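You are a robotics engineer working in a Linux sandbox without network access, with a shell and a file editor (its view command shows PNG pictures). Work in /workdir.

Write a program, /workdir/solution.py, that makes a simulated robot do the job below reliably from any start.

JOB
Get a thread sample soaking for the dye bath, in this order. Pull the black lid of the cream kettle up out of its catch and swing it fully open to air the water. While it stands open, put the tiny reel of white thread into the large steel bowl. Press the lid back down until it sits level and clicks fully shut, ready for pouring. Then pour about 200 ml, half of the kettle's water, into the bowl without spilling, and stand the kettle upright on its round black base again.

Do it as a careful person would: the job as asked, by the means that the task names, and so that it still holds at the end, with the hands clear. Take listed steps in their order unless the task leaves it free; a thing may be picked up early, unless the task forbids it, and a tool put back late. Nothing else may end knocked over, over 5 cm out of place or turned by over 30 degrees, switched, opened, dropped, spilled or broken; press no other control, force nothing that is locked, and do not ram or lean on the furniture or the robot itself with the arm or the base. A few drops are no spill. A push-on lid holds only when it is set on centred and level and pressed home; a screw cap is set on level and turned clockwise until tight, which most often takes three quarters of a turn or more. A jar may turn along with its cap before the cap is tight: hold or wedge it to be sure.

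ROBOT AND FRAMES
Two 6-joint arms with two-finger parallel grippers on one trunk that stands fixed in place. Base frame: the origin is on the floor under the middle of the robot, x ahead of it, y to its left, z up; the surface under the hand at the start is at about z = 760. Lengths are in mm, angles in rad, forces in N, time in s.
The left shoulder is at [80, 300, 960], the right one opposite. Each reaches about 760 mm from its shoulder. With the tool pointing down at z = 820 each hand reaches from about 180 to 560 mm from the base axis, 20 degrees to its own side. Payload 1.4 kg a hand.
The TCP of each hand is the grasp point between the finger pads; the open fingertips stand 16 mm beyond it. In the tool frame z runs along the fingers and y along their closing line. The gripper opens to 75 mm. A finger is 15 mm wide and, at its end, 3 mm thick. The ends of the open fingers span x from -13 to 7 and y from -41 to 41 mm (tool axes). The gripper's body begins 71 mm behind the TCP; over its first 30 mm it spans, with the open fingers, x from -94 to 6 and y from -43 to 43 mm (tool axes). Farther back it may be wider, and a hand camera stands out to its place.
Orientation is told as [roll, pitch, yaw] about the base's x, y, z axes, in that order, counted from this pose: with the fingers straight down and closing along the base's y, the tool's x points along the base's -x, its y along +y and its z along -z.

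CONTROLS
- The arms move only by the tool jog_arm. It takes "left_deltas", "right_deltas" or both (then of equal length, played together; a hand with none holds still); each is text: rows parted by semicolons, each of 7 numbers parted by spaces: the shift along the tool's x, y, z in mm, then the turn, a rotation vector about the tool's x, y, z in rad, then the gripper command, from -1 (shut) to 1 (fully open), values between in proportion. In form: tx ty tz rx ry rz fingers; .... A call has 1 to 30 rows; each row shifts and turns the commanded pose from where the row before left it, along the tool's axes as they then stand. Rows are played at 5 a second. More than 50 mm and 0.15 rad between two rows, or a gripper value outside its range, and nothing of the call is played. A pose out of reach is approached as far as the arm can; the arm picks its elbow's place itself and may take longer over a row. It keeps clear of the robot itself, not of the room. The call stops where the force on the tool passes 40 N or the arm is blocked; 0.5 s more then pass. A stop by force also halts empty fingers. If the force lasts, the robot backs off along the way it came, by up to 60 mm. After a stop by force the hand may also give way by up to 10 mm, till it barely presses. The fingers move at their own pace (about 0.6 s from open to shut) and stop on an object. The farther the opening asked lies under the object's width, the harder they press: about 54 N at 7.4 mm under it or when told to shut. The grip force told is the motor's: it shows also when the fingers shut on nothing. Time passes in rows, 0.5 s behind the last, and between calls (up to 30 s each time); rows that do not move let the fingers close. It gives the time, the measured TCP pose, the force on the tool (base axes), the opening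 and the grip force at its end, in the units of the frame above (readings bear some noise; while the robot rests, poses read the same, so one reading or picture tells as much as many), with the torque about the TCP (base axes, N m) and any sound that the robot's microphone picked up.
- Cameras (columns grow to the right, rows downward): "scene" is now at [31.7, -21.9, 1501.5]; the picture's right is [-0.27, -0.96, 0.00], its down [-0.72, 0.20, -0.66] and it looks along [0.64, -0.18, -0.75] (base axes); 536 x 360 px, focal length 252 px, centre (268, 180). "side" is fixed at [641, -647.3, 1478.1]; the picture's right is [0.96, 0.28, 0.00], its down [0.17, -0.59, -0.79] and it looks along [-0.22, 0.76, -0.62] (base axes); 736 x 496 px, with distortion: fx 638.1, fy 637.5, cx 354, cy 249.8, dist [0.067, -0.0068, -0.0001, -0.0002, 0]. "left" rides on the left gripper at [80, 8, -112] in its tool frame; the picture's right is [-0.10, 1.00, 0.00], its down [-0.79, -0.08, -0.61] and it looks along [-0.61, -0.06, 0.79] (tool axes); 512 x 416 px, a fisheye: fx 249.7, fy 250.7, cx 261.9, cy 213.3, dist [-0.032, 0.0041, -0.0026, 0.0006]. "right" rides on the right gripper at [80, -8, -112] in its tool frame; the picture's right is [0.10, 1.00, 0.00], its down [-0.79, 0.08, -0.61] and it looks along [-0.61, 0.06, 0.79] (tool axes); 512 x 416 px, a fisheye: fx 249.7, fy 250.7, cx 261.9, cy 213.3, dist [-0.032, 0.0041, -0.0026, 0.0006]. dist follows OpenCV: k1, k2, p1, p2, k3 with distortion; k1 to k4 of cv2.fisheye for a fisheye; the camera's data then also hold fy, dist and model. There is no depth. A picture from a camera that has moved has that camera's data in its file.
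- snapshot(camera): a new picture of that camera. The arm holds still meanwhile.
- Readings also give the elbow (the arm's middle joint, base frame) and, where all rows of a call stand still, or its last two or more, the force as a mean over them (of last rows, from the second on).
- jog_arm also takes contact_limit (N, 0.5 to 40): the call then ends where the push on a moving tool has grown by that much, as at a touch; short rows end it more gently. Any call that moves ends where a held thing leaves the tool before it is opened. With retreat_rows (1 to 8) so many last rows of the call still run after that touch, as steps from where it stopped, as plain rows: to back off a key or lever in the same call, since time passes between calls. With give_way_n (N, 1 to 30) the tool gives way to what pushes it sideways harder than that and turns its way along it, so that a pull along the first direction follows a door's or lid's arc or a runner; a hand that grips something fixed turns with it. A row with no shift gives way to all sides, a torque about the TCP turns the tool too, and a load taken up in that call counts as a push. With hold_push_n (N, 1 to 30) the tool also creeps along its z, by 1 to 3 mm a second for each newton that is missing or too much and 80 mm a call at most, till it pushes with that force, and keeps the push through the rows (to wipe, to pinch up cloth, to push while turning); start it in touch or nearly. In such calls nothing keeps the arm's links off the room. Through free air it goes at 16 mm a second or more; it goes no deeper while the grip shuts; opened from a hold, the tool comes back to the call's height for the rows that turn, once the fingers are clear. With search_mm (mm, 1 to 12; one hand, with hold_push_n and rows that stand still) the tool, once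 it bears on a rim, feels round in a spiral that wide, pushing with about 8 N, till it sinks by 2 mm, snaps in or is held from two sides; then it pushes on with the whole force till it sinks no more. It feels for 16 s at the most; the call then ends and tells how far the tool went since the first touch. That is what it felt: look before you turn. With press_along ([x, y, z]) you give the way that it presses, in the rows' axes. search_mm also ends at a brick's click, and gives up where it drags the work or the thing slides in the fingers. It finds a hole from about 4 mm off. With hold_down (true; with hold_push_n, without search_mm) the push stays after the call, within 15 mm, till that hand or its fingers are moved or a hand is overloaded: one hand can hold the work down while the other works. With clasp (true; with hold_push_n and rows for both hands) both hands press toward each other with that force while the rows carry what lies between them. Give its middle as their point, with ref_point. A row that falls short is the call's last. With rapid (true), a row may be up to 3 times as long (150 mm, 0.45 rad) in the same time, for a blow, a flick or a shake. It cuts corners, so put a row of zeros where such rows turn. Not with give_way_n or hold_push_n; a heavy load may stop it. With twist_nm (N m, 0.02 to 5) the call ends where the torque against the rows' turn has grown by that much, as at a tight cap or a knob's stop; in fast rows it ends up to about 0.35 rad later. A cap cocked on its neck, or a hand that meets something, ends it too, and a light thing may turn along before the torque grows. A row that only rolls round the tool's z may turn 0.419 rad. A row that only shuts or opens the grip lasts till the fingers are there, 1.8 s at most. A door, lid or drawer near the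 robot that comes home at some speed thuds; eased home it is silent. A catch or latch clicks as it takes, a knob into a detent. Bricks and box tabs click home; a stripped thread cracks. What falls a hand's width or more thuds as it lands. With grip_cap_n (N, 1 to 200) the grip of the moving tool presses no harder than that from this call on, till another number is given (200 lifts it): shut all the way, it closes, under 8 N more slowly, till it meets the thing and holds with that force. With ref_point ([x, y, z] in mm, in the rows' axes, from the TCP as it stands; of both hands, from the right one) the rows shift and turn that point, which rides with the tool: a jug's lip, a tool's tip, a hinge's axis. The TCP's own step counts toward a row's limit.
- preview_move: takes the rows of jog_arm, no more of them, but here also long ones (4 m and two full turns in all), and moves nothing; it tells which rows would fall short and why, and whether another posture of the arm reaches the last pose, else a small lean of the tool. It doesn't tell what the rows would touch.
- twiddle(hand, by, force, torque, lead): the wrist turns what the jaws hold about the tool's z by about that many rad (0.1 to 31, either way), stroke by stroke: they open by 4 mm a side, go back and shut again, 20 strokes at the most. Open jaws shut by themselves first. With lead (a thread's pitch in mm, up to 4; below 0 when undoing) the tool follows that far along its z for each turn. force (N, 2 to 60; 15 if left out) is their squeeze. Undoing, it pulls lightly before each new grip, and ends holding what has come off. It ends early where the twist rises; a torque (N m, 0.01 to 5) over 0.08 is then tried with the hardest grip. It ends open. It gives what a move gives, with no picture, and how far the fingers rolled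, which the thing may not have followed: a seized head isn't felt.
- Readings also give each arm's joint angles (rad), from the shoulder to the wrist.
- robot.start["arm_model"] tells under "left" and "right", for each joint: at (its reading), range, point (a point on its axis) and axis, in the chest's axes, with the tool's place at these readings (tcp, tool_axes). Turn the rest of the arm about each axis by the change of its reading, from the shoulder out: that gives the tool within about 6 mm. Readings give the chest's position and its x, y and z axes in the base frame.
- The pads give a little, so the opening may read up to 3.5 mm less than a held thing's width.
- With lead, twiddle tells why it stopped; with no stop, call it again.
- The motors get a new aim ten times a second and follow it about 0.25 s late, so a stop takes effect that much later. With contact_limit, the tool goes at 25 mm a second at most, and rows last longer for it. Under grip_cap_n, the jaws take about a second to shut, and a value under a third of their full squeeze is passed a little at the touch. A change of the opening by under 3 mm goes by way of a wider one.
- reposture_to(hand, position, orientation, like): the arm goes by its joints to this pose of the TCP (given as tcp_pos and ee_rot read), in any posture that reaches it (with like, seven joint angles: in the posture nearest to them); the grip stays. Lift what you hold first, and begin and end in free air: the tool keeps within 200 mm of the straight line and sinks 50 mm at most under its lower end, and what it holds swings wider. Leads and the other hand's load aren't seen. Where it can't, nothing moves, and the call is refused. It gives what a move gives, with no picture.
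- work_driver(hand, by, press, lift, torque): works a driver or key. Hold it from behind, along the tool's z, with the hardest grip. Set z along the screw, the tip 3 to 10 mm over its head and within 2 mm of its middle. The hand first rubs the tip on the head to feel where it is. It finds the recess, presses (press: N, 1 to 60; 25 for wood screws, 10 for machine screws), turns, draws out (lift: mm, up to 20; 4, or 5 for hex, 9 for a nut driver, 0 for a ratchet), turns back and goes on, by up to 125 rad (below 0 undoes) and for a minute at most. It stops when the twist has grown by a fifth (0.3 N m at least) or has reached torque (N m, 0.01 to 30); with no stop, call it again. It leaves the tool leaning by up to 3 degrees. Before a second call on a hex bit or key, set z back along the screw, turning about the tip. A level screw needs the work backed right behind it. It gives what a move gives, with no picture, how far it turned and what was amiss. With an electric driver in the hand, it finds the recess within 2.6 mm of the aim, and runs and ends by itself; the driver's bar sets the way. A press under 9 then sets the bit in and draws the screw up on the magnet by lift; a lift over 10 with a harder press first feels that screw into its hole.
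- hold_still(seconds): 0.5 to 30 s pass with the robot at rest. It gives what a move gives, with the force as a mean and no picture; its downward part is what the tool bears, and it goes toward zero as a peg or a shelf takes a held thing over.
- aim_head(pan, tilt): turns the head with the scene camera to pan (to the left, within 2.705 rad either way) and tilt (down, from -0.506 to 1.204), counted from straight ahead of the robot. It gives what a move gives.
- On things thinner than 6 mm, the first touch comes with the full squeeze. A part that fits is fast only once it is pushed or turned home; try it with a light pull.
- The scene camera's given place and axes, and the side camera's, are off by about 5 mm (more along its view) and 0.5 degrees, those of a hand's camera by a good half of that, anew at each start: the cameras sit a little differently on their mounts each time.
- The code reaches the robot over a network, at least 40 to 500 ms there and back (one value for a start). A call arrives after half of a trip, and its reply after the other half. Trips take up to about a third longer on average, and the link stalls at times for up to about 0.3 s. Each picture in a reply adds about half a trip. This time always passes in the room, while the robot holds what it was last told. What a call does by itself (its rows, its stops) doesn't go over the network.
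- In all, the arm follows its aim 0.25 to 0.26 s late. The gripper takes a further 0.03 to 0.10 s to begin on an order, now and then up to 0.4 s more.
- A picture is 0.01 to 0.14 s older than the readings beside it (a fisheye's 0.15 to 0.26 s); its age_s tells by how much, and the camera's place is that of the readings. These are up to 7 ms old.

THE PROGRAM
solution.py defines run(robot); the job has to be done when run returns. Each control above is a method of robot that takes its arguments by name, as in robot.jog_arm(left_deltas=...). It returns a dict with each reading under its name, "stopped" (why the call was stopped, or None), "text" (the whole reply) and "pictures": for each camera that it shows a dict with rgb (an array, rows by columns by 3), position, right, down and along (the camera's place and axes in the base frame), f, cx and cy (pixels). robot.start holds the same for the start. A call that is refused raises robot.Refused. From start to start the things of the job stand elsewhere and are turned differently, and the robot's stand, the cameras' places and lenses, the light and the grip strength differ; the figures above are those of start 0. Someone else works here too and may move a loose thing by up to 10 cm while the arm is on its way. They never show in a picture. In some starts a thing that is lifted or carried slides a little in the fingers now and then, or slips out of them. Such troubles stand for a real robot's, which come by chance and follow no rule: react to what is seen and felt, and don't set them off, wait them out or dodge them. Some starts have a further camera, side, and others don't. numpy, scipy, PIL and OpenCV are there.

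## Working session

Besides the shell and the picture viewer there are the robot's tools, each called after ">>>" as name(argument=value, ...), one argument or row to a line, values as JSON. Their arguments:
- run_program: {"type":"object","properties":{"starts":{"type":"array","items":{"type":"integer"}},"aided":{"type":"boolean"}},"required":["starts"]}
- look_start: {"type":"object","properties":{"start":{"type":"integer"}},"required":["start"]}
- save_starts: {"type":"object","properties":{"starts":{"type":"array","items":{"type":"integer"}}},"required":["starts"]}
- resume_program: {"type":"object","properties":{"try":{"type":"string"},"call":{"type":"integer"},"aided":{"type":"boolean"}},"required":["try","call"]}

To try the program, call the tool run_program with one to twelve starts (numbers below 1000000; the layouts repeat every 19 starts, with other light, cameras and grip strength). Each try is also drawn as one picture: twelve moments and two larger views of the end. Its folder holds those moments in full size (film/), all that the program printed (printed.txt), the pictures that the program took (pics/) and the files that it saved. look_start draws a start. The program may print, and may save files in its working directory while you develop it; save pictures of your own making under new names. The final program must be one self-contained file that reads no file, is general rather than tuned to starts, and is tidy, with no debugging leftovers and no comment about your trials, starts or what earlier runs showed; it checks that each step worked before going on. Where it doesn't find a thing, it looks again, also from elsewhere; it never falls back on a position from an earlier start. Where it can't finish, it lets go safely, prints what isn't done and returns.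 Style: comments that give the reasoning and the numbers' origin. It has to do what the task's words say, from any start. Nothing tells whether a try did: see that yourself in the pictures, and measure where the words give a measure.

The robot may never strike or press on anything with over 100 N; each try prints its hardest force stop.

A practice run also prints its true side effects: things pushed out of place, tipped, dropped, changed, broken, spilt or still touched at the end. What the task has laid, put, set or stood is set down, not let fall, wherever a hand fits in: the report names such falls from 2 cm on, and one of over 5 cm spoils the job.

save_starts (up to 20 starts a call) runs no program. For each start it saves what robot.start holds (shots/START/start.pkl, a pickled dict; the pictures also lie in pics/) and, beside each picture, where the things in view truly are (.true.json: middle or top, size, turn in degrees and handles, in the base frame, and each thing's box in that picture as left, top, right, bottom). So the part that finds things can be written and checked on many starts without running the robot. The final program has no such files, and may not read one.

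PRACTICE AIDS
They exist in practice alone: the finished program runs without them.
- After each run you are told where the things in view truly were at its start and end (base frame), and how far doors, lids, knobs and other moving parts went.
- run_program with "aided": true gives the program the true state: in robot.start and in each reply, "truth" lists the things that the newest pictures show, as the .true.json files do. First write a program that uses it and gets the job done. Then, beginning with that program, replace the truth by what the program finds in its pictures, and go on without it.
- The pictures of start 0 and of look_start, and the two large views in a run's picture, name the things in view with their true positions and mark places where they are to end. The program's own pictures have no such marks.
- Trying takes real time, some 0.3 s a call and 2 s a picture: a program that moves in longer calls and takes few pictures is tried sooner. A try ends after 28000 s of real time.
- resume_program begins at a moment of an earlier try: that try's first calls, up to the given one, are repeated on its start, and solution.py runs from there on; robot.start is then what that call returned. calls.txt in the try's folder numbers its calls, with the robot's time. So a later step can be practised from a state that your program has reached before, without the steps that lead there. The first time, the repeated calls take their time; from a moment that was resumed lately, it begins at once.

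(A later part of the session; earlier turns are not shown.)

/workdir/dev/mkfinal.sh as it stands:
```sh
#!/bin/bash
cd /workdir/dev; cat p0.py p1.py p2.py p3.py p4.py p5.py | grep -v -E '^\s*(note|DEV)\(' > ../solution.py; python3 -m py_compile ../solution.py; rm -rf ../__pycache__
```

View /workdir/runs/046_start306486/film.png

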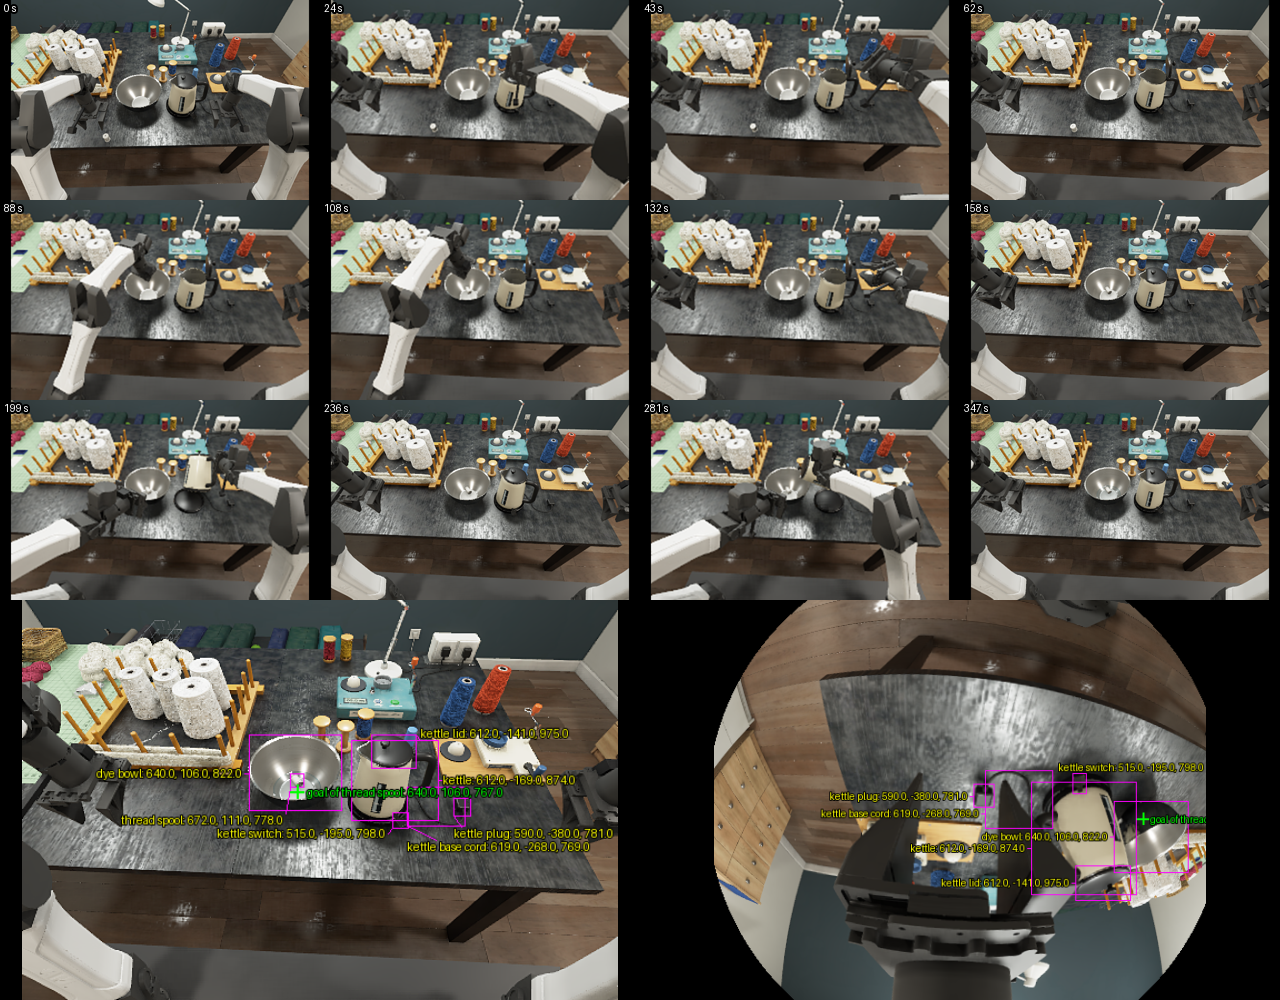

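```bash
cd /workdir/dev && ./mkfinal.sh && wc -l ../solution.py && awk '{ if (length($0) > 118) print FILENAME": "FNR": "length($0) }' ../solution.py; grep -n -E 'note\(|DEV|truth|open\(|pickle|trial|start [0-9]|runs/' ../solution.py; python3 -m pyflakes ../solution.py 2>&1 | head; sed -n 1,400p ../solution.py
```

```text
1237 ../solution.py
python3.13: No module named pyflakes
"""Air the kettle, put the reel of thread into the bowl, shut the lid, pour half of the water onto the
reel, and stand the kettle on its base again.

The things are found by fitting the edges of their shapes to the pictures. The head's camera tells
roughly where they are; a hand then looks again as it comes near, which cancels the error of its own
readings. The right hand works the lid and carries the kettle. The left one moves the reel, and then
watches the pour from the side. Every step ends with a check, and is begun afresh if that fails.

Lengths are in mm, angles in rad, forces in N.
"""
import itertools

import cv2
import numpy as np
from scipy.spatial.transform import Rotation

deg = np.radians
UP = np.array([0.0, 0.0, 1.0])
TOOL_DOWN = np.diag([-1.0, 1.0, -1.0])      # the tool's axes at roll, pitch and yaw zero
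TABLE = 760.0                               # the work surface, from the task sheet


class Failed(Exception):
    """A step cannot be finished; the text says why."""


class FellShort(Failed):
    """A move ends, or would end, at the limit of a joint."""


# ------------------------------------------------------------------ geometry

def unit(v):
    v = np.asarray(v, float)
    return v / (np.linalg.norm(v, axis=-1, keepdims=True) + 1e-12)


def turn(vector):
    return Rotation.from_rotvec(np.asarray(vector, float)).as_matrix()


class Pose:
    """A place and an orientation. A change of pose is six numbers: shift and turn, in base axes."""

    def __init__(self, p=(0, 0, 0), R=np.eye(3)):
        self.p, self.R = np.array(p, float), np.array(R, float)

    def __matmul__(self, other):
        return Pose(self.p + self.R @ other.p, self.R @ other.R)

    def __call__(self, points):
        return np.asarray(points, float) @ self.R.T + self.p

    def inv(self):
        return Pose(-self.R.T @ self.p, self.R.T)

    def moved(self, change):
        return Pose(self.p + change[:3], turn(change[3:]) @ self.R)

    def minus(self, other):
        return np.r_[self.p - other.p, Rotation.from_matrix(self.R @ other.R.T).as_rotvec()]

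    def shifted(self, shift):
        return Pose(self.p + shift, self.R)

    def back(self, mm):
        """A tool pose drawn back along its fingers."""
        return self.shifted(-mm * self.R[:, 2])

    def upright(self, about=(0, 0, 0)):
        """The same without its lean; the point `about` of the thing stays where it is."""
        R = turn(UP * self.yaw())
        return Pose(self(about) - R @ about, R)

    def yaw(self):
        return np.arctan2(self.R[1, 0] - self.R[0, 1], self.R[0, 0] + self.R[1, 1])

    def lean(self):
        return np.arccos(np.clip(self.R[2, 2], -1, 1))


def angle_between(one, other):
    return np.linalg.norm(one.minus(other)[3:])


def standing(x, y, z, yaw=0.0):
    return Pose((x, y, z), turn(UP * yaw))


def pointing(pitch, yaw):
    """Tool axes: fingers `pitch` below level towards `yaw`, closing level, camera underneath."""
    return turn(UP * yaw) @ turn((0, pitch - np.pi / 2, 0)) @ TOOL_DOWN


def hand_solids(opening):
    """The gripper as convex pieces in the tool frame, from the task sheet and its own camera."""
    solids = [[(x, y, z) for x in (-96, 10) for y in (-50, 50) for z in (-72, -90)],      # rails
              [(x, y, z) for x in (-96, -45) for y in (-50, 50) for z in (-52, -72)],     # slides
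              [(x, y, z) for x in (-75, -10) for y in (-33, 33) for z in (-90, -190)]]    # motors
    wedge = ((-13, 0, 16), (7, 0, 16), (-13, 3, 16), (7, 3, 16), (-62, 0, -42), (-62, 20, -55),
             (12, 0, -66), (12, 25, -58), (12, 25, -70), (-62, 0, -70), (-62, 25, -70))
    solids += [[(x, s * (opening / 2 + y), z) for x, y, z in wedge] for s in (-1, 1)]
    return [np.array(s, float) for s in solids]


def fill(solid):
    """Points all over a convex piece: along the lines between any two of its corners."""
    t = np.linspace(0, 1, 5)[:, None, None, None]
    return np.unique((solid[None, :, None] * t + solid[None, None] * (1 - t)).reshape(-1, 3), axis=0)


# ------------------------------------------------------------------ pictures

class View:
    """A picture with its camera. For a hand's camera `hand` is the tool pose that goes with it."""

    def __init__(self, picture, hand=None, opening=75.0, correction=Pose()):
        self.rgb = np.ascontiguousarray(picture['rgb'][:, :, :3]).astype(np.float32)
        self.log = np.log(self.rgb + 20)        # ratios do not depend on exposure; 20 drowns the grain
        self.pose = Pose(picture['position'], np.array([picture[k] for k in ('right', 'down', 'along')]).T)
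        self.focal = np.array([picture['f'], picture.get('fy', picture['f'])])
        self.centre = np.array([picture['cx'], picture['cy']]) - 0.5
        self.fisheye = picture.get('model') == 'fisheye'
        self.dist = np.array(picture['dist'] if self.fisheye else np.zeros(4), float)
        self.pivot = self.pose.p if hand is None else correction(hand.p)
        free = np.zeros(self.rgb.shape[:2], np.uint8)
        free[2:-2, 2:-2] = 1
        if hand is not None:                    # the gripper hides things; the fisheye is dark past 252 px
            v, u = np.indices(free.shape)
            free[np.hypot(u - self.centre[0], v - self.centre[1]) > 252] = 0
            for solid in hand_solids(opening):
                cv2.fillConvexPoly(free, cv2.convexHull(self.project(hand(fill(solid))).astype(np.int32)), 0)
            free = cv2.erode(free, np.ones((5, 5), np.uint8))
        self.free = free.astype(np.float32)
        self.pose = correction @ self.pose

    def project(self, points):
        c = (np.asarray(points, float) - self.pose.p) @ self.pose.R
        r = np.hypot(c[..., 0], c[..., 1]) + 1e-9
        if self.fisheye:
            a, k = np.arctan2(r, c[..., 2]), self.dist
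            a2 = a * a
            a = a * (1 + a2 * (k[0] + a2 * (k[1] + a2 * (k[2] + a2 * k[3]))))
        else:
            a = r / np.maximum(c[..., 2], 1.0)
        return c[..., :2] * (a / r)[..., None] * self.focal + self.centre


def sample(image, uv):
    """Bilinear values at any array of pixel places, zero outside (cv2.remap wants a 2-D map)."""
    flat = np.asarray(uv, np.float32).reshape(-1, 2)
    grid = np.r_[flat, np.zeros((1024 - len(flat) % 1024, 2), np.float32)].reshape(-1, 1024, 2)
    values = cv2.remap(image, grid, None, cv2.INTER_LINEAR).reshape((-1,) + image.shape[2:])
    return values[:len(flat)].reshape(uv.shape[:-1] + image.shape[2:])


# A thing is known by its shape: a function that gives, for an eye in the thing's own frame, the
# edges that this eye sees. Each row holds a point, the edge's direction, the way out of the thing,
# a sign (1: brighter inside, -1: darker inside, 0: either) and a weight.

def curve(points, out, sign, weight=1.0):
    n = len(points)
    return np.c_[points, unit(np.gradient(points, axis=0)), np.broadcast_to(out, (n, 3)),
                 np.full(n, sign), np.full(n, weight)]


def arc(r, z, start=0.0, end=2 * np.pi, n=32):
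    a = start + (end - start) * (np.arange(n) + 0.5) / n
    return np.c_[r * np.cos(a), r * np.sin(a), np.full(n, float(z))]


def circle(r, z, sign, weight=1.0, start=0.0, end=2 * np.pi, n=32):
    points = arc(r, z, start, end, n)
    return curve(points, points * (1, 1, 0), sign, weight)


def flanks(eye, low, high, n, sign, weight=1.0):
    """The two edges of a cone between the (radius, height) pairs, and the angles where they lie."""
    r_eye = low[0] + (high[0] - low[0]) * (eye[2] - low[1]) / (high[1] - low[1])
    half = np.arccos(np.clip(r_eye / (np.hypot(eye[0], eye[1]) + 1e-9), -1, 1))
    angles = np.arctan2(eye[1], eye[0]) + np.array([-half, half])
    r, z = np.linspace(low, high, n).T
    return [curve(np.c_[r * np.cos(a), r * np.sin(a), z], (np.cos(a), np.sin(a), 0), sign, weight)
            for a in angles], angles


def silhouette(eye, solid, n, sign, weight=1.0):
    """The outline of a convex solid that is given by points on it."""
    middle = solid.mean(0)
    axes = np.linalg.svd((middle - eye)[None])[2]
    seen = (solid - eye) @ axes.T
    flat = seen[:, 1:] / seen[:, :1]
    loop = cv2.convexHull(flat.astype(np.float32), returnPoints=False)[:, 0]
    loop = np.r_[loop, loop[0]]
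    way = np.r_[0, np.cumsum(np.linalg.norm(np.diff(flat[loop], axis=0), axis=1))]
    at = way[-1] * (np.arange(n) + 0.5) / n
    points = np.stack([np.interp(at, way, solid[loop, i]) for i in range(3)], 1)
    return curve(points, points - middle, sign, weight)


def placed(edges, pose):
    return np.c_[pose(edges[:, :3]), edges[:, 3:6] @ pose.R.T, edges[:, 6:9] @ pose.R.T, edges[:, 9:]]


def in_picture(view, edges):
    """Pixel places of edges given in the base frame, and their outward normals in the picture."""
    uv = view.project(edges[:, :3])
    along = unit(view.project(edges[:, :3] + 0.1 * edges[:, 3:6]) - uv)
    normal = np.c_[-along[:, 1], along[:, 0]]
    out = view.project(edges[:, :3] + 0.1 * unit(edges[:, 6:9])) - uv
    return uv, normal * np.where((out * normal).sum(1) < 0, -1, 1)[:, None]


def contrast(inner, outer, sign):
    """How well two colours fit an edge of this sign; a change of hue counts for unsigned ones."""
    d = inner - outer
    bright = (d[..., 0] + d[..., 1] + d[..., 2]) / 3
    return np.where(sign == 0, np.abs(bright) + np.abs(d[..., 0] - d[..., 2]), sign * bright)


def doubt(pose, pivot, shift, swing, slide=0.0, spin=0.0):
    """Columns of likely pose changes: the camera's own shift and its swing about `pivot`, and the
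    thing's slide and spin on the table."""
    columns = [np.r_[e * np.hypot(shift, slide * (1 - e[2])), 0, 0, 0] for e in np.eye(3)]
    columns += [np.r_[np.cross(e, pose.p - pivot), e] * swing for e in np.eye(3)]
    return np.array(columns + [np.r_[0, 0, 0, UP * spin]]).T


def edge_score(view, image, points, edges, normal, gap):
    """Mean contrast across the edges, for many placings (first axis of `points`) at once."""
    uv = view.project(points)
    inner, outer = uv - gap * normal, uv + gap * normal
    seen = sample(view.free, inner) * sample(view.free, outer)
    # Capping keeps one strong edge from outvoting the shape; hidden points get a small flat vote.
    votes = np.clip(contrast(sample(image, inner), sample(image, outer), edges[:, 9]), -0.5, 0.5)
    return (votes * seen + 0.15 * (1 - seen)) @ edges[:, 10] / edges[:, 10].sum()


def search(view, shape, guess, spread, width, n=1200):
    """Coarse fit: draw poses from `spread`, keep the best and narrow down, from blurred to sharp.
    Contrast is taken no farther from an edge than `width`, half the thing's thinnest main part."""
    rng = np.random.default_rng(0)
    k = spread.shape[1]
    draws, pose = rng.normal(size=(3 * n, k)), guess
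    draws[0] = 0
    for gap in (14, 9, 6, 4, 2.5):
        edges = shape(pose.inv()(view.pose.p))
        now = placed(edges, pose)
        gaps = np.clip(width * view.focal[0] / np.linalg.norm(now[:, :3] - view.pose.p, axis=1), 1.5, gap)
        image = cv2.GaussianBlur(view.log, (0, 0), np.median(gaps) / 2)
        changes = draws @ spread.T
        points = edges[:, :3] @ (turn(changes[:, 3:]) @ guess.R).transpose(0, 2, 1)
        points += (guess.p + changes[:, :3])[:, None]
        score = edge_score(view, image, points, edges, in_picture(view, now)[1], gaps[:, None])
        top = draws[np.argsort(0.0015 * (draws ** 2).sum(1) - score)[:40]]
        pose = guess.moved(spread @ top[0])
        scatter = rng.multivariate_normal(np.zeros(k), 0.25 * np.cov(top.T) + 0.002 * np.eye(k), n)
        draws = top[(40 * rng.random(n) ** 2).astype(int)] + scatter
        draws[:5] = top[:5]
    return pose


def find_edges(view, edges, reach):
    """For each edge point the offset (pixels, outward) to the best true edge within `reach`. Grain
    grows with the root of brightness; on that scale it gives steps of up to 0.04, a clear edge 0.2."""
    uv, normal = in_picture(view, edges)
    steps = np.arange(-reach - 1.5, reach + 1.6, 0.5)
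    line = uv[:, None] + steps[:, None] * normal[:, None]
    aside = np.c_[normal[:, 1], -normal[:, 0]][:, None]
    profile = np.sqrt(sum(sample(view.rgb, line + k * aside) for k in (-1, 0, 1)) / 3 + 20) / 5
    steps = steps[2:-2]
    c = contrast(profile[:, :-4], profile[:, 4:], edges[:, 9:10]) * (sample(view.free, line[:, 2:-2]) > 0.99)
    peak = (c[:, 1:-1] >= c[:, :-2]) & (c[:, 1:-1] > c[:, 2:])
    merit = np.minimum(c[:, 1:-1], 0.35) * peak * np.exp(-0.8 * (steps[1:-1] / reach) ** 2)
    i, j = np.arange(len(edges)), merit.argmax(1) + 1
    before, at, after = c[i, j - 1], c[i, j], c[i, j + 1]
    offset = steps[j] + 0.25 * np.clip((before - after) / np.minimum(before - 2 * at + after, -1e-6), -1, 1)
    seen = sample(view.free, uv) > 0.99
    strength = np.clip((at - 0.04) / 0.15, 0, 1) * (merit[i, j - 1] > 0) * seen
    return uv, normal, offset, strength, seen


def agreement(view, shape, pose):
    """The share of the shape's edges that the picture shows within about a pixel. A shape that is
    mostly out of sight cannot score."""
    edges = placed(shape(pose.inv()(view.pose.p)), pose)
    _, _, offset, strength, seen = find_edges(view, edges, 2)
    hits = np.minimum(2 * strength, 1) * np.exp(-0.4 * offset ** 2)
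    return hits @ edges[:, 10] / max(seen @ edges[:, 10], 0.5 * edges[:, 10].sum(), 1)


def refine(view, shape, pose, guess, spread, reaches=(5, 4, 3, 3, 2, 2, 2)):
    """Fine fit: robust least squares of the shape onto the nearest edges, held by the guess."""
    hold = np.linalg.inv(spread @ spread.T + np.diag([1e-4] * 3 + [1e-8] * 3))
    for reach in reaches:
        edges = placed(shape(pose.inv()(view.pose.p)), pose)
        uv, normal, offset, strength, _ = find_edges(view, edges, reach)
        slope = np.array([((view.project(edges[:, :3] + e / 10) - uv) * normal).sum(1) * 10 for e in np.eye(3)]).T
        J = np.c_[slope, np.cross(edges[:, :3] - pose.p, slope)]
        change = np.zeros(6)
        for _ in range(4):
            w = strength * edges[:, 10] / (1 + ((offset - J @ change) / (0.4 * reach)) ** 2) ** 2
            change = np.linalg.solve((J.T * w) @ J + hold, (J.T * w) @ offset - hold @ pose.minus(guess))
        pose = pose.moved(change)
    return pose


def best(fits):
    return max(fits, key=lambda found: found[1])


def fit(view, shape, guess, spread, width):
    """The pose of a thing near `guess` and how well it agrees with the picture."""
    coarse = search(view, shape, guess, spread, width)
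    poses = [refine(view, shape, pose, guess, spread) for pose in (coarse, guess)]
    return best((pose, agreement(view, shape, pose)) for pose in poses)


def sweep(view, shape, pose, step, gap, count):
    """Slide a shape, posed as given, all over the table; the best places, best first."""
    image = cv2.GaussianBlur(view.log, (0, 0), gap / 2)
    tile = np.arange(-50 + step / 2, 50, step)
    shifts = np.stack(np.meshgrid(tile, tile, [0.0]), -1).reshape(-1, 3)
    places, scores = [], []
    for x in np.arange(250, 851, 100):          # all that the arms can reach, and a margin
        for y in np.arange(-550, 551, 100):     # edges look much the same within one tile
            middle = Pose((x, y, pose.p[2]), pose.R)
            edges = placed(shape(middle.inv()(view.pose.p)), middle)
            normal = in_picture(view, edges)[1]
            scores.append(edge_score(view, image, edges[:, :3] + shifts[:, None], edges, normal, gap))
            places.append(middle.p + shifts)
    places, scores = np.vstack(places), np.concatenate(scores)
    found = []
    for _ in range(count):
        found.append(Pose(places[scores.argmax()], pose.R))
        scores[np.linalg.norm(places - found[-1].p, axis=1) < 4 * step] = -1
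    return found


# ------------------------------------------------------------------ the things
# All sizes here are measures of the things, triangulated from the cameras' pictures. The kettle's frame
# lies in the middle of its underside, with x towards the spout; the bowl's under its middle; the reel's
# in its middle, with z along its hole.

SEAT = TABLE + 16                   # the kettle's underside when it stands on its base
HINGE = np.array([-62.0, 0.0, 199.0])
KNOB = np.array([12.5, 0.0, 220.5])
LID_OPEN = deg(82)                  # the hinge's stop
LIP = np.array([80.0, 0.0, 195.0])
HANDLE = np.array([-125.0, 0.0, 95.0])
MIDDLE = np.array([0.0, 0.0, 100.0])
RIM, RIM_Z, FLOOR, FLOOR_Z = 128.0, 124.0, 56.0, 3.0        # the bowl
WALL = np.array([(FLOOR, FLOOR_Z), (76, 20), (91, 40), (103, 65), (113, 95), (120, RIM_Z)])     # inside
REEL_R, REEL_HALF = 14.0, 21.5

LID_PROFILE = (53, 191), (58, 196.5), (58, 200.5), (50, 203), (30, 206.5), (5, 207.5)       # radius, height
LID_SOLID = np.vstack([arc(r, z, n=48) for r, z in LID_PROFILE])
LID_SOLID[:, 0] = np.minimum(LID_SOLID[:, 0], 40)           # it is cut off short of the spout
KNOB_SOLID = np.vstack([arc(r, z) for r, z in ((8, -4.5), (11, -2), (11, 2), (9, 4))]) + KNOB


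def kettle_radius(z):
    return 78.7 - 0.11 * (z - 19.4)


def handle_line():
    """The handle's middle line: out from the top, down at a slant, and back in."""
    a = np.linspace(0, np.pi / 2, 5)
    x = np.r_[-68, -77, -89 - 29.8 * np.sin(a), np.full(8, -118.8), -89 - 29.8 * np.cos(a), -82]
    z = np.r_[183.3, 183.3, 153.5 + 29.8 * np.cos(a), np.linspace(153.5, 75, 10)[1:-1], 75 - 29.8 * np.sin(a), 45.2]
    x = x - 8.4 * (183.3 - z) / 138 * np.clip((-x - 79) / 40, 0, 1)
    return np.c_[x, 0 * x, z - np.where(z > 120, 6.0, 5.0) * (x + 118.8) / 60]


def lid_pose(angle):
    """Where the lid stands in the kettle's frame when it is opened by `angle`."""
    return Pose(HINGE, turn((0, -angle, 0))) @ Pose(-HINGE)


def unhidden(edges, eye):
    """Without the edges that the kettle's own body hides."""
    steps = np.array([4, 10, 20, 35, 55, 80, 110])[:, None]
    way = edges[:, None, :3] + unit(eye - edges[:, :3])[:, None] * steps
    inside = np.hypot(way[..., 0], way[..., 1]) < kettle_radius(way[..., 2]) - 1.5
    return edges[~(inside & (way[..., 2] > 0) & (way[..., 2] < 196)).any(1)]


def kettle_round(eye):
    """What looks the same however the kettle is turned: the cream cone between its black ends."""
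    parts, (a0, a1) = flanks(eye, (kettle_radius(28), 28), (kettle_radius(165), 165), 18, 0)
    foot, top = arc(77.8, 19.4, a0 + 0.1, a1 - 0.1, 24), arc(58.0, 192.7, a0 + 0.1, a1 - 0.1, 24)
    return np.vstack(parts + [curve(foot, -UP, 1), curve(top, UP, 1)])


def kettle_marks(eye):
    """What tells how the kettle is turned: the black handle and the black frame of the gauge."""
    line = handle_line()
    aside = unit(np.cross(np.gradient(line, axis=0), line - eye))
    parts = [curve(line + s * 10.8 * aside, s * aside, -1) for s in (-1, 1)]
    z = np.linspace(43, 140, 8)
```

```bash
cd /workdir/dev && sed -n 400,745p ../solution.py
```

```text
    z = np.linspace(43, 140, 8)
    for s, end in ((-1, 37.6), (1, 145.6)):
        a = 1.35 + s * 0.17 * (kettle_radius(z) / 69) ** 0.19
        parts.append(curve(np.c_[kettle_radius(z) * np.cos(a), kettle_radius(z) * np.sin(a), z], (-s, 0, 0), -1))
        parts.append(curve(arc(kettle_radius(end), end, 1.23, 1.47, 3), s * UP, -1))
    return unhidden(np.vstack(parts), eye)


def kettle_body(eye):
    """The kettle without its lid. The spout bulges out of the cone's upper rim."""
    cone = kettle_round(eye)
    return np.vstack([unhidden(cone[(cone[:, 2] < 190) | (cone[:, 0] < 36)], eye), kettle_marks(eye)])


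def lid_shape(angle):
    def shape(eye):
        lid = lid_pose(angle)
        near = lid.inv()(eye)
        plate, knob = silhouette(near, LID_SOLID, 40, 0, 0.5), silhouette(near, KNOB_SOLID, 16, -1)
        return unhidden(placed(np.vstack([plate, knob]), lid), eye)
    return shape


def kettle_shape(angle):
    return lambda eye: np.vstack([kettle_body(eye), lid_shape(angle)(eye)])


def base_shape(eye):
    """The empty base, a dish: the far side of its rim, outside and in, and the dark near side."""
    _, (a0, a1) = flanks(eye, (89, 0), (89, 20), 2, 0)
    a2 = a0 + 2 * np.pi
    return np.vstack([circle(86.2, 28.3, 0, 1, a1, a2, 20), circle(89.1, 24.4, 1, 1, a0, a1, 20),
                      circle(79, 21, -1, 1, a1 + 0.2, a2 - 0.2, 16), circle(87.4, 4.5, -1, 1, a0, a1, 20)])


def bowl_shape(eye):
    """The bright rim, and the edge of the flat floor as far as it shows over the rim."""
    floor = circle(FLOOR + 2, FLOOR_Z + 1, 1, 0.7, n=32)
    way = floor[:, :3] + (eye - floor[:, :3]) * (RIM_Z - FLOOR_Z) / (eye[2] - FLOOR_Z)
    return np.vstack([circle(RIM, RIM_Z, 1, n=72), floor[np.hypot(way[:, 0], way[:, 1]) < RIM - 12]])


def reel_shape(eye):
    """The white flange that faces the eye, the far flange, and the greyer thread between them."""
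    end = REEL_HALF if eye[2] > 0 else -REEL_HALF
    parts, (a0, a1) = flanks(eye, (12.5, -15), (12.5, 15), 5, 0, 0.5)
    near = np.vstack([arc(REEL_R, end), arc(REEL_R, end * 0.88)])
    parts += [silhouette(eye, near, 24, 1), curve(arc(REEL_R, -end, a0, a1, 10), -end * UP, 1)]
    return np.vstack(parts)


# ------------------------------------------------------------------ finding them

# A true outline agrees by 0.7 and more. Chance edges give about a third near one guess (a half for the
# small reel on the streaky table), but up to 0.7 where the best of a whole cluttered table is taken.
SURE, SURE_ANYWHERE = 0.55, 0.72


def candidates(view, shape, z):
    """The three best fits of a round thing that stands anywhere on the table."""
    return [fit(view, shape, pose, doubt(pose, view.pivot, 4, 0.01, 8), 9)
            for pose in sweep(view, shape, standing(0, 0, z), 10, 3, 3)]


def locate_kettle(view):
    """First the cone, then the way that handle and gauge are turned; a cone of yarn has neither. Their
    edges are counted, less the third that chance gives: a mean would favour a pose that hides them."""
    def marks(pose):
        return (agreement(view, kettle_marks, pose) - 0.35) * len(kettle_marks(pose.inv()(view.pose.p)))

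    fits = []
    for cone, _ in candidates(view, kettle_round, SEAT):
        turned = [cone @ standing(0, 0, 0, yaw) for yaw in deg(np.arange(0, 360, 3))]
        first, *others = sorted(turned, key=marks, reverse=True)
        for pose in first, next(other for other in others if angle_between(other, first) > deg(15)):
            fits.append(fit(view, kettle_body, pose, doubt(pose, view.pivot, 3, 0.005, 3, 0.08), 9))
    return max(fits, key=lambda found: marks(found[0]))


def locate_lid(view, kettle):
    """The angle by which the lid stands open, and how well it agrees."""
    return best((angle, agreement(view, lid_shape(angle), kettle)) for angle in deg(np.arange(0.0, 87.0)))


def locate_held(view, guess, hand):
    """The kettle in the hand: near `guess`, or else slid down as far as its handle's top corner, where
    it twists. The cone alone can agree by 0.6, so a fit that is little better is not trusted yet."""
    creep = np.c_[doubt(guess, hand.p, 4, deg(2.5)), doubt(guess, guess(MIDDLE), 2, deg(1))]
    fits = [fit(view, kettle_shape(0), guess, creep, 9)]
    for slide, twist in itertools.product((30, 55, 0), deg([0, -35, 35])):
        if best(fits)[1] < 0.64:
            pose = guess @ Pose(HANDLE, turn(UP * twist)) @ Pose(-HANDLE - UP * slide)
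            fits.append(fit(view, kettle_shape(0), pose, doubt(pose, hand.p, 8, deg(14)), 9))
    return best(fits)


def white_spots(view, bowl, kettle, middle, radius):
    """Where the reel may be within `radius` of `middle`, likeliest first. On a map of the table, 3 mm a
    cell, it is solid white over 9 mm with less white all round; the lamps' glare is streaky and wears away."""
    steps = np.arange(-radius - 60, radius + 60, 3.0)
    places = np.stack(np.meshgrid(middle[0] + steps, middle[1] + steps, [TABLE + 30]), -1)[:, :, 0]
    free = view.free.copy()
    for solid in (bowl(np.vstack([arc(RIM, RIM_Z), arc(FLOOR, 0)])), kettle(np.vstack([arc(78, 0), arc(60, 200)]))):
        cv2.fillConvexPoly(free, cv2.convexHull(view.project(solid).astype(np.int32)), 0)
    uv = view.project(places)
    white = sample(view.rgb.min(2), uv)
    core = cv2.GaussianBlur(cv2.erode(white, np.ones((3, 3), np.uint8)), (0, 0), 1)
    soft = cv2.GaussianBlur(np.where(sample(view.free, uv) > 0.5, white, 160).astype(np.float32), (0, 0), 1.5)
    ring = np.sort([np.roll(soft, step, (0, 1)) for step in arc(15, 0, n=12)[:, :2].round().astype(int)], 0)[-3]
    score, spots = (core - 0.75 * ring) * sample(free, uv), []
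    score[np.linalg.norm(places[..., :2] - middle[:2], axis=-1) > radius] = -np.inf
    score[places[..., 0] < 270] = -np.inf                   # nearer than that there is no table
    for _ in range(3):
        spots.append(places[np.unravel_index(score.argmax(), score.shape)])
        score[np.linalg.norm(places - spots[-1], axis=-1) < 30] = -np.inf
    return spots


def locate_reel(view, place):
    """The reel near a place on the table: standing, or lying one of four ways."""
    poses, lying = [standing(*place[:2], TABLE + REEL_HALF)], Pose(R=turn((0, np.pi / 2, 0)))
    poses += [standing(*place[:2], TABLE + REEL_R, yaw) @ lying for yaw in deg([0, 45, 90, 135])]
    return best(fit(view, reel_shape, pose, doubt(pose, view.pivot, 9, deg(1.5), 6, 0.25), 5) for pose in poses)


def floor_taken(bowl, view):
    """Whether something lies in the bowl. Its bare floor is smooth, with no streak more than 6 grey
    levels darker than what is round it; the reel's outline and shadow are twice that even in glare."""
    steps = np.arange(-80, 81.0)
    places = np.stack(np.meshgrid(steps, steps, [FLOOR_Z]), -1)[:, :, 0]
    uv = view.project(bowl(places))
    grey = sample(view.rgb.mean(2), uv)
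    streaks = cv2.GaussianBlur(grey, (0, 0), 4) - cv2.GaussianBlur(grey, (0, 0), 1.5)
    inside = (np.hypot(places[..., 0], places[..., 1]) < FLOOR - 9) * sample(view.free, uv)
    return np.percentile(streaks * inside, 99.5) > 8.5

# ------------------------------------------------------------------ the arms

JOINTS = [0, 1, 3, 4, 5, 6]                             # the readings' third entry is no joint
STIFFNESS = np.array([80.0, 80, 80, 10, 10, 10])       # N m/rad, from the sag under a known load


class Arm:
    """One arm. Its joints are soft, so the command has to lead the wanted pose (`goal`): by the sag
    that a known load gives, and by `lead`, which is learnt from where the readings say it got to."""

    def __init__(self, robot, side, readings):
        self.robot, self.side, self.readings = robot, side, readings
        self.command = self.goal = self.pose()
        self.lead = np.zeros(6)
        self.opening, self.heard = 75.0, ''
        self.weight, self.balance = 0.0, np.zeros(3)    # the load (N) and its middle in the tool frame

    def read(self, name):
        return np.array(self.readings[f'{self.side}_{name}'], float)

    def pose(self):
        R = Rotation.from_euler('xyz', self.read('ee_rot')).as_matrix()
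        return Pose(self.read('tcp_pos'), R @ TOOL_DOWN)

    def look(self, correction=Pose()):
        picture = self.robot.snapshot(camera=self.side)['pictures'][self.side]
        return View(picture, self.pose(), float(self.read('opening')), correction)

    def chain(self, angles):
        """The tool's pose at these joint angles, and how it shifts and turns with each joint."""
        model = self.robot.start['arm_model'][self.side]
        link, axes = Pose(self.readings['chest position']), []
        for j in JOINTS:
            point, axis = np.array(model['point'][j], float), unit(model['axis'][j])
            axes.append((link(point), link.R @ axis))
            link = link @ Pose(point, turn(axis * (angles[j] - model['at'][j]))) @ Pose(-point)
        tool = link @ Pose(model['tcp'], np.array(model['tool_axes']).T)
        return tool, np.array([np.r_[np.cross(axis, tool.p - point), axis] for point, axis in axes]).T

    def posture(self, pose, bend=0.1):
        """Joint angles inside their ranges for a pose (damped least squares), and the miss."""
        low, high = np.array(self.robot.start['arm_model'][self.side]['range'])[JOINTS].T
        low[2] += bend
        angles, scale = self.read('joint angles'), np.repeat([1, 200], 3)
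        for _ in range(40):
            tool, J = self.chain(angles)
            error, J = pose.minus(tool) * scale, J * scale[:, None]
            if np.linalg.norm(error) < 1:
                break
            change = np.linalg.solve(J.T @ J + 25 * np.eye(6), J.T @ error)
            change /= max(1, np.abs(change).max() / 0.3)
            angles[JOINTS] = np.clip(angles[JOINTS] + change, low + 0.08, high - 0.08)
        return angles, np.linalg.norm(error)

    def reaches(self, pose, bend=0.45):
        """With this much bend left in the elbow, which is worth 2 cm of reach for corrections."""
        return self.posture(pose, bend)[1] < 1

    def braced(self, goal):
        """The command that holds the load at `goal`: each joint is bent against its share of it."""
        if not self.weight:
            return goal
        angles, lift = self.posture(goal)[0], self.weight * UP
        tool, J = self.chain(angles)
        angles[JOINTS] += J.T @ np.r_[lift, np.cross(tool.R @ self.balance, lift)] / 1000 / STIFFNESS
        return goal.moved(self.chain(angles)[0].minus(tool))

    def take_in(self, reply):
        """Keep the readings of a reply. After a call that ended early the robot commands the pose that it has."""
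        self.readings.update(reply)
        self.heard += reply['text']
        if reply['stopped'] or 'out of reach' in reply['text']:
            miss = self.error()
            self.command = self.goal = self.pose()
            self.lead = np.zeros(6)
            if reply['stopped']:
                raise Failed(reply['stopped'])
            if np.linalg.norm(miss[:3]) > 10 or np.linalg.norm(miss[3:]) > deg(8):
                raise FellShort('a pose is out of reach')

    def move(self, *way, opening=None, step=30.0, swing=0.1):
        """Go through these poses, `step` mm and `swing` rad a row at most."""
        self.opening = self.opening if opening is None else opening
        path = [self.command]
        for goal in way or [self.goal]:
            start, change = path[-1], goal.moved(self.lead).minus(path[-1])
            n = int(max(np.linalg.norm(change[:3]) / step, np.linalg.norm(change[3:]) / swing)) + 1
            path += [start.moved(change * (i + 1) / n) for i in range(n)]
            self.goal = goal
        rows = [np.r_[(a.inv() @ b).minus(Pose()), self.opening / 37.5 - 1] for a, b in zip(path, path[1:])]
        self.command = path[-1]
        for first in range(0, len(rows), 30):
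            text = ';'.join(' '.join(f'{v:.5f}' for v in row) for row in rows[first:first + 30])
            self.take_in(self.robot.jog_arm(**{self.side + '_deltas': text}))

    def travel(self, goal):
        """Go by the joints, in the posture that the arm has. This is the way to carry the kettle: under
        it the hand hangs 10 cm and more below its command, which jog_arm takes for a blocked arm."""
        command = self.braced(goal).moved(self.lead)
        angles, miss = self.posture(command)
        if miss > 15:
            raise FellShort('a pose is out of reach')
        euler = Rotation.from_matrix(command.R @ TOOL_DOWN).as_euler('xyz')
        self.take_in(self.robot.reposture_to(hand=self.side, position=command.p.tolist(),
                                             orientation=euler.tolist(), like=angles.tolist()))
        self.command, self.goal = command, goal

    def fly(self, *way, opening=None):
        """Through free air: straight as far as the joints allow, and by the joints from there."""
        try:
            self.move(*way, opening=opening, step=35, swing=0.12)
        except FellShort:
            self.travel(way[-1])

    def error(self):
        return self.goal.minus(self.pose())

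    def learn(self, part):
        """Friction and sag need up to 20 mm and 3 degrees; what is missing beyond that is an obstacle."""
        limit = np.repeat([25, deg(5)], 3)
        self.lead = np.clip(self.lead + part * self.error(), -limit, limit)

    def wait(self, seconds):
        self.take_in(self.robot.hold_still(seconds=seconds))

    def settle(self, mm=1.5, tries=4):
        """In free air: work off what friction and sag leave of the way to the goal."""
        for _ in range(tries):
            error = self.error()
            if np.linalg.norm(error[:3]) < mm and np.linalg.norm(error[3:]) < deg(mm):
                break
            self.learn(0.8)
            self.move()

    def grip(self, thinnest, thickest):
        """Shut the fingers on something of this width; the hand stays where that pulls it."""
        self.move(opening=0)
        self.goal = self.pose()
        if not thinnest <= self.read('opening') <= thickest:
            raise Failed(f"the fingers shut to {self.read('opening'):.0f} mm, which is not the right thing")

    def holds(self):
        return self.opening == 0 and self.read('opening') > 12

# ------------------------------------------------------------------ where a hand can go

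CAMERA = [[(x, y, z) for x, z in ((71, -119), (102, -123), (89, -105), (85, -136)) for y in (-4, 21)],
          [(x, y, z) for x in (-10, 80) for y in (0, 12) for z in (-116, -128)]]        # the left one and its stalk
HAND = np.vstack([fill(np.array(solid, float)) for solid in hand_solids(56) + CAMERA])


def clearance(tool, bowl, kettle):
    """The gap (below 0: the overlap) between the left hand, outside the bowl, and the bowl, the kettle,
    its own shoulder or the table."""
    points = tool(HAND)
    r, z = np.hypot(*(points - bowl.p)[:, :2].T), points[:, 2] - TABLE
    wall = np.interp(z, WALL[:, 1], WALL[:, 0]) + np.where(z > RIM_Z - 15, 8, 3)
    beyond = np.array([r - wall, z - RIM_Z])
    to_bowl = np.hypot(*np.maximum(beyond, 0)) + np.minimum(beyond.max(0), 0)
    x, y, _ = kettle.inv()(points).T
    to_kettle = np.hypot(x, y) - np.interp(x, (0, 60), (120, 90))       # the switch stands out, behind
    to_shoulder = np.hypot(*(points - (60, 300, 0))[:, :2].T) - 50
    return min(to_bowl.min(), to_kettle.min(), to_shoulder.min(), z[HAND[:, 2] < -30].min())


def heading(arm, point):
    """The way in which an arm stretches out to a point."""
    way = point - (60, 300 if arm.side == 'left' else -300, 0)
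    return np.arctan2(way[1], way[0])


def at_knob(kettle, lid, back):
    """The knob is gripped from the robot's side, about along the hinge, so that the wrist need only roll;
    the slight slant keeps its bend in range once it has rolled. The fingers' middle lies 2.5 mm off the TCP."""
    return kettle @ lid_pose(lid) @ Pose(KNOB, pointing(deg(25 + back / 20), deg(-97))) @ Pose((2.5, 0, -back))


def pouring(tilt, home, spot, yaw):
    """The kettle on its way from over `home` to where its lip is over `spot`. It is there at 50
    degrees, well before water runs, and so high that its flank passes 25 mm over the bowl's rim."""
    part = min(tilt / deg(50), 1)
    height = np.interp(tilt, deg([0, 20, 30, 45, 60, 75, 90]), [146, 140, 128, 94, 60, 36, 25])
    lip = np.r_[(home(LIP) + part * (spot - home(LIP)))[:2], TABLE + RIM_Z + height]
    R = turn(UP * (home.yaw() + part * yaw)) @ turn((0, tilt, 0))
    return Pose(lip - R @ LIP, R)


def tilt_of(kettle):
    return np.arctan2(-kettle.R[2, 0], kettle.R[2, 2])


def low_edge(R):
    """The lowest point of the foot of a kettle that leans like this, in the kettle's frame."""
    return -kettle_radius(20) * unit(R[2] * (1, 1, 0))


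def on_edge(R):
    """A leaning kettle, with the low edge of its foot where that would be if it stood upright."""
    return Pose((Pose(R=R).upright().R - R) @ low_edge(R), R)


# ------------------------------------------------------------------ the job

FULL, HALF = 12.6, 10.6                     # the kettle's weight with 400 and 200 ml, from the arm's sag
BALANCE = np.array([-16.0, 0.0, 65.0])      # the middle of that weight, likewise
GRASP = Pose(HANDLE, pointing(deg(15), deg(-90)))       # any flatter, and the camera would meet the table

# Tilted, 400 ml come to the lip at about 76 degrees. At 82.5 half is gone (it stands 18 mm high in the
# bowl), and each further degree gives 24 ml. The watching camera reads such tilts 0.6 degrees too high.
FIRST_DROP, HALF_POURED = deg(76), deg(83.1)
```

```bash
cd /workdir/dev && sed -i '1i\\' p3.py p4.py && ./mkfinal.sh && grep -n -B3 '^# -------' ../solution.py | grep -v '^--' | cut -c1-90; cp ../solution.py final_v2.py; python3 - <<'E'
import random
random.seed(20251222)
print([random.randrange(100000,999999) for _ in range(15)])
E
md5sum ../solution.py; ls /workdir
```

```text
28-    """A move ends, or would end, at the limit of a joint."""
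29-
30-
31:# ------------------------------------------------------------------ geometry
109-    return np.unique((solid[None, :, None] * t + solid[None, None] * (1 - t)).reshape(
110-
111-
112:# ------------------------------------------------------------------ pictures
337-    return found
338-
339-
340:# ------------------------------------------------------------------ the things
448-    return np.vstack(parts)
449-
450-
451:# ------------------------------------------------------------------ finding them
534-    return np.percentile(streaks * inside, 99.5) > 8.5
535-
536-
537:# ------------------------------------------------------------------ the arms
679-        return self.opening == 0 and self.read('opening') > 12
680-
681-
682:# ------------------------------------------------------------------ where a hand can 
736-    return Pose((Pose(R=R).upright().R - R) @ low_edge(R), R)
737-
738-
739:# ------------------------------------------------------------------ the job
[671745, 832169, 844135, 923221, 543143, 450413, 659255, 150602, 377374, 911323, 957723, 980341, 799391, 916736, 326205]
1acf4c8ca4ccd581109bf8f5d985129b  ../solution.py
dev
pics
runs
shots
solution.py
start0
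```

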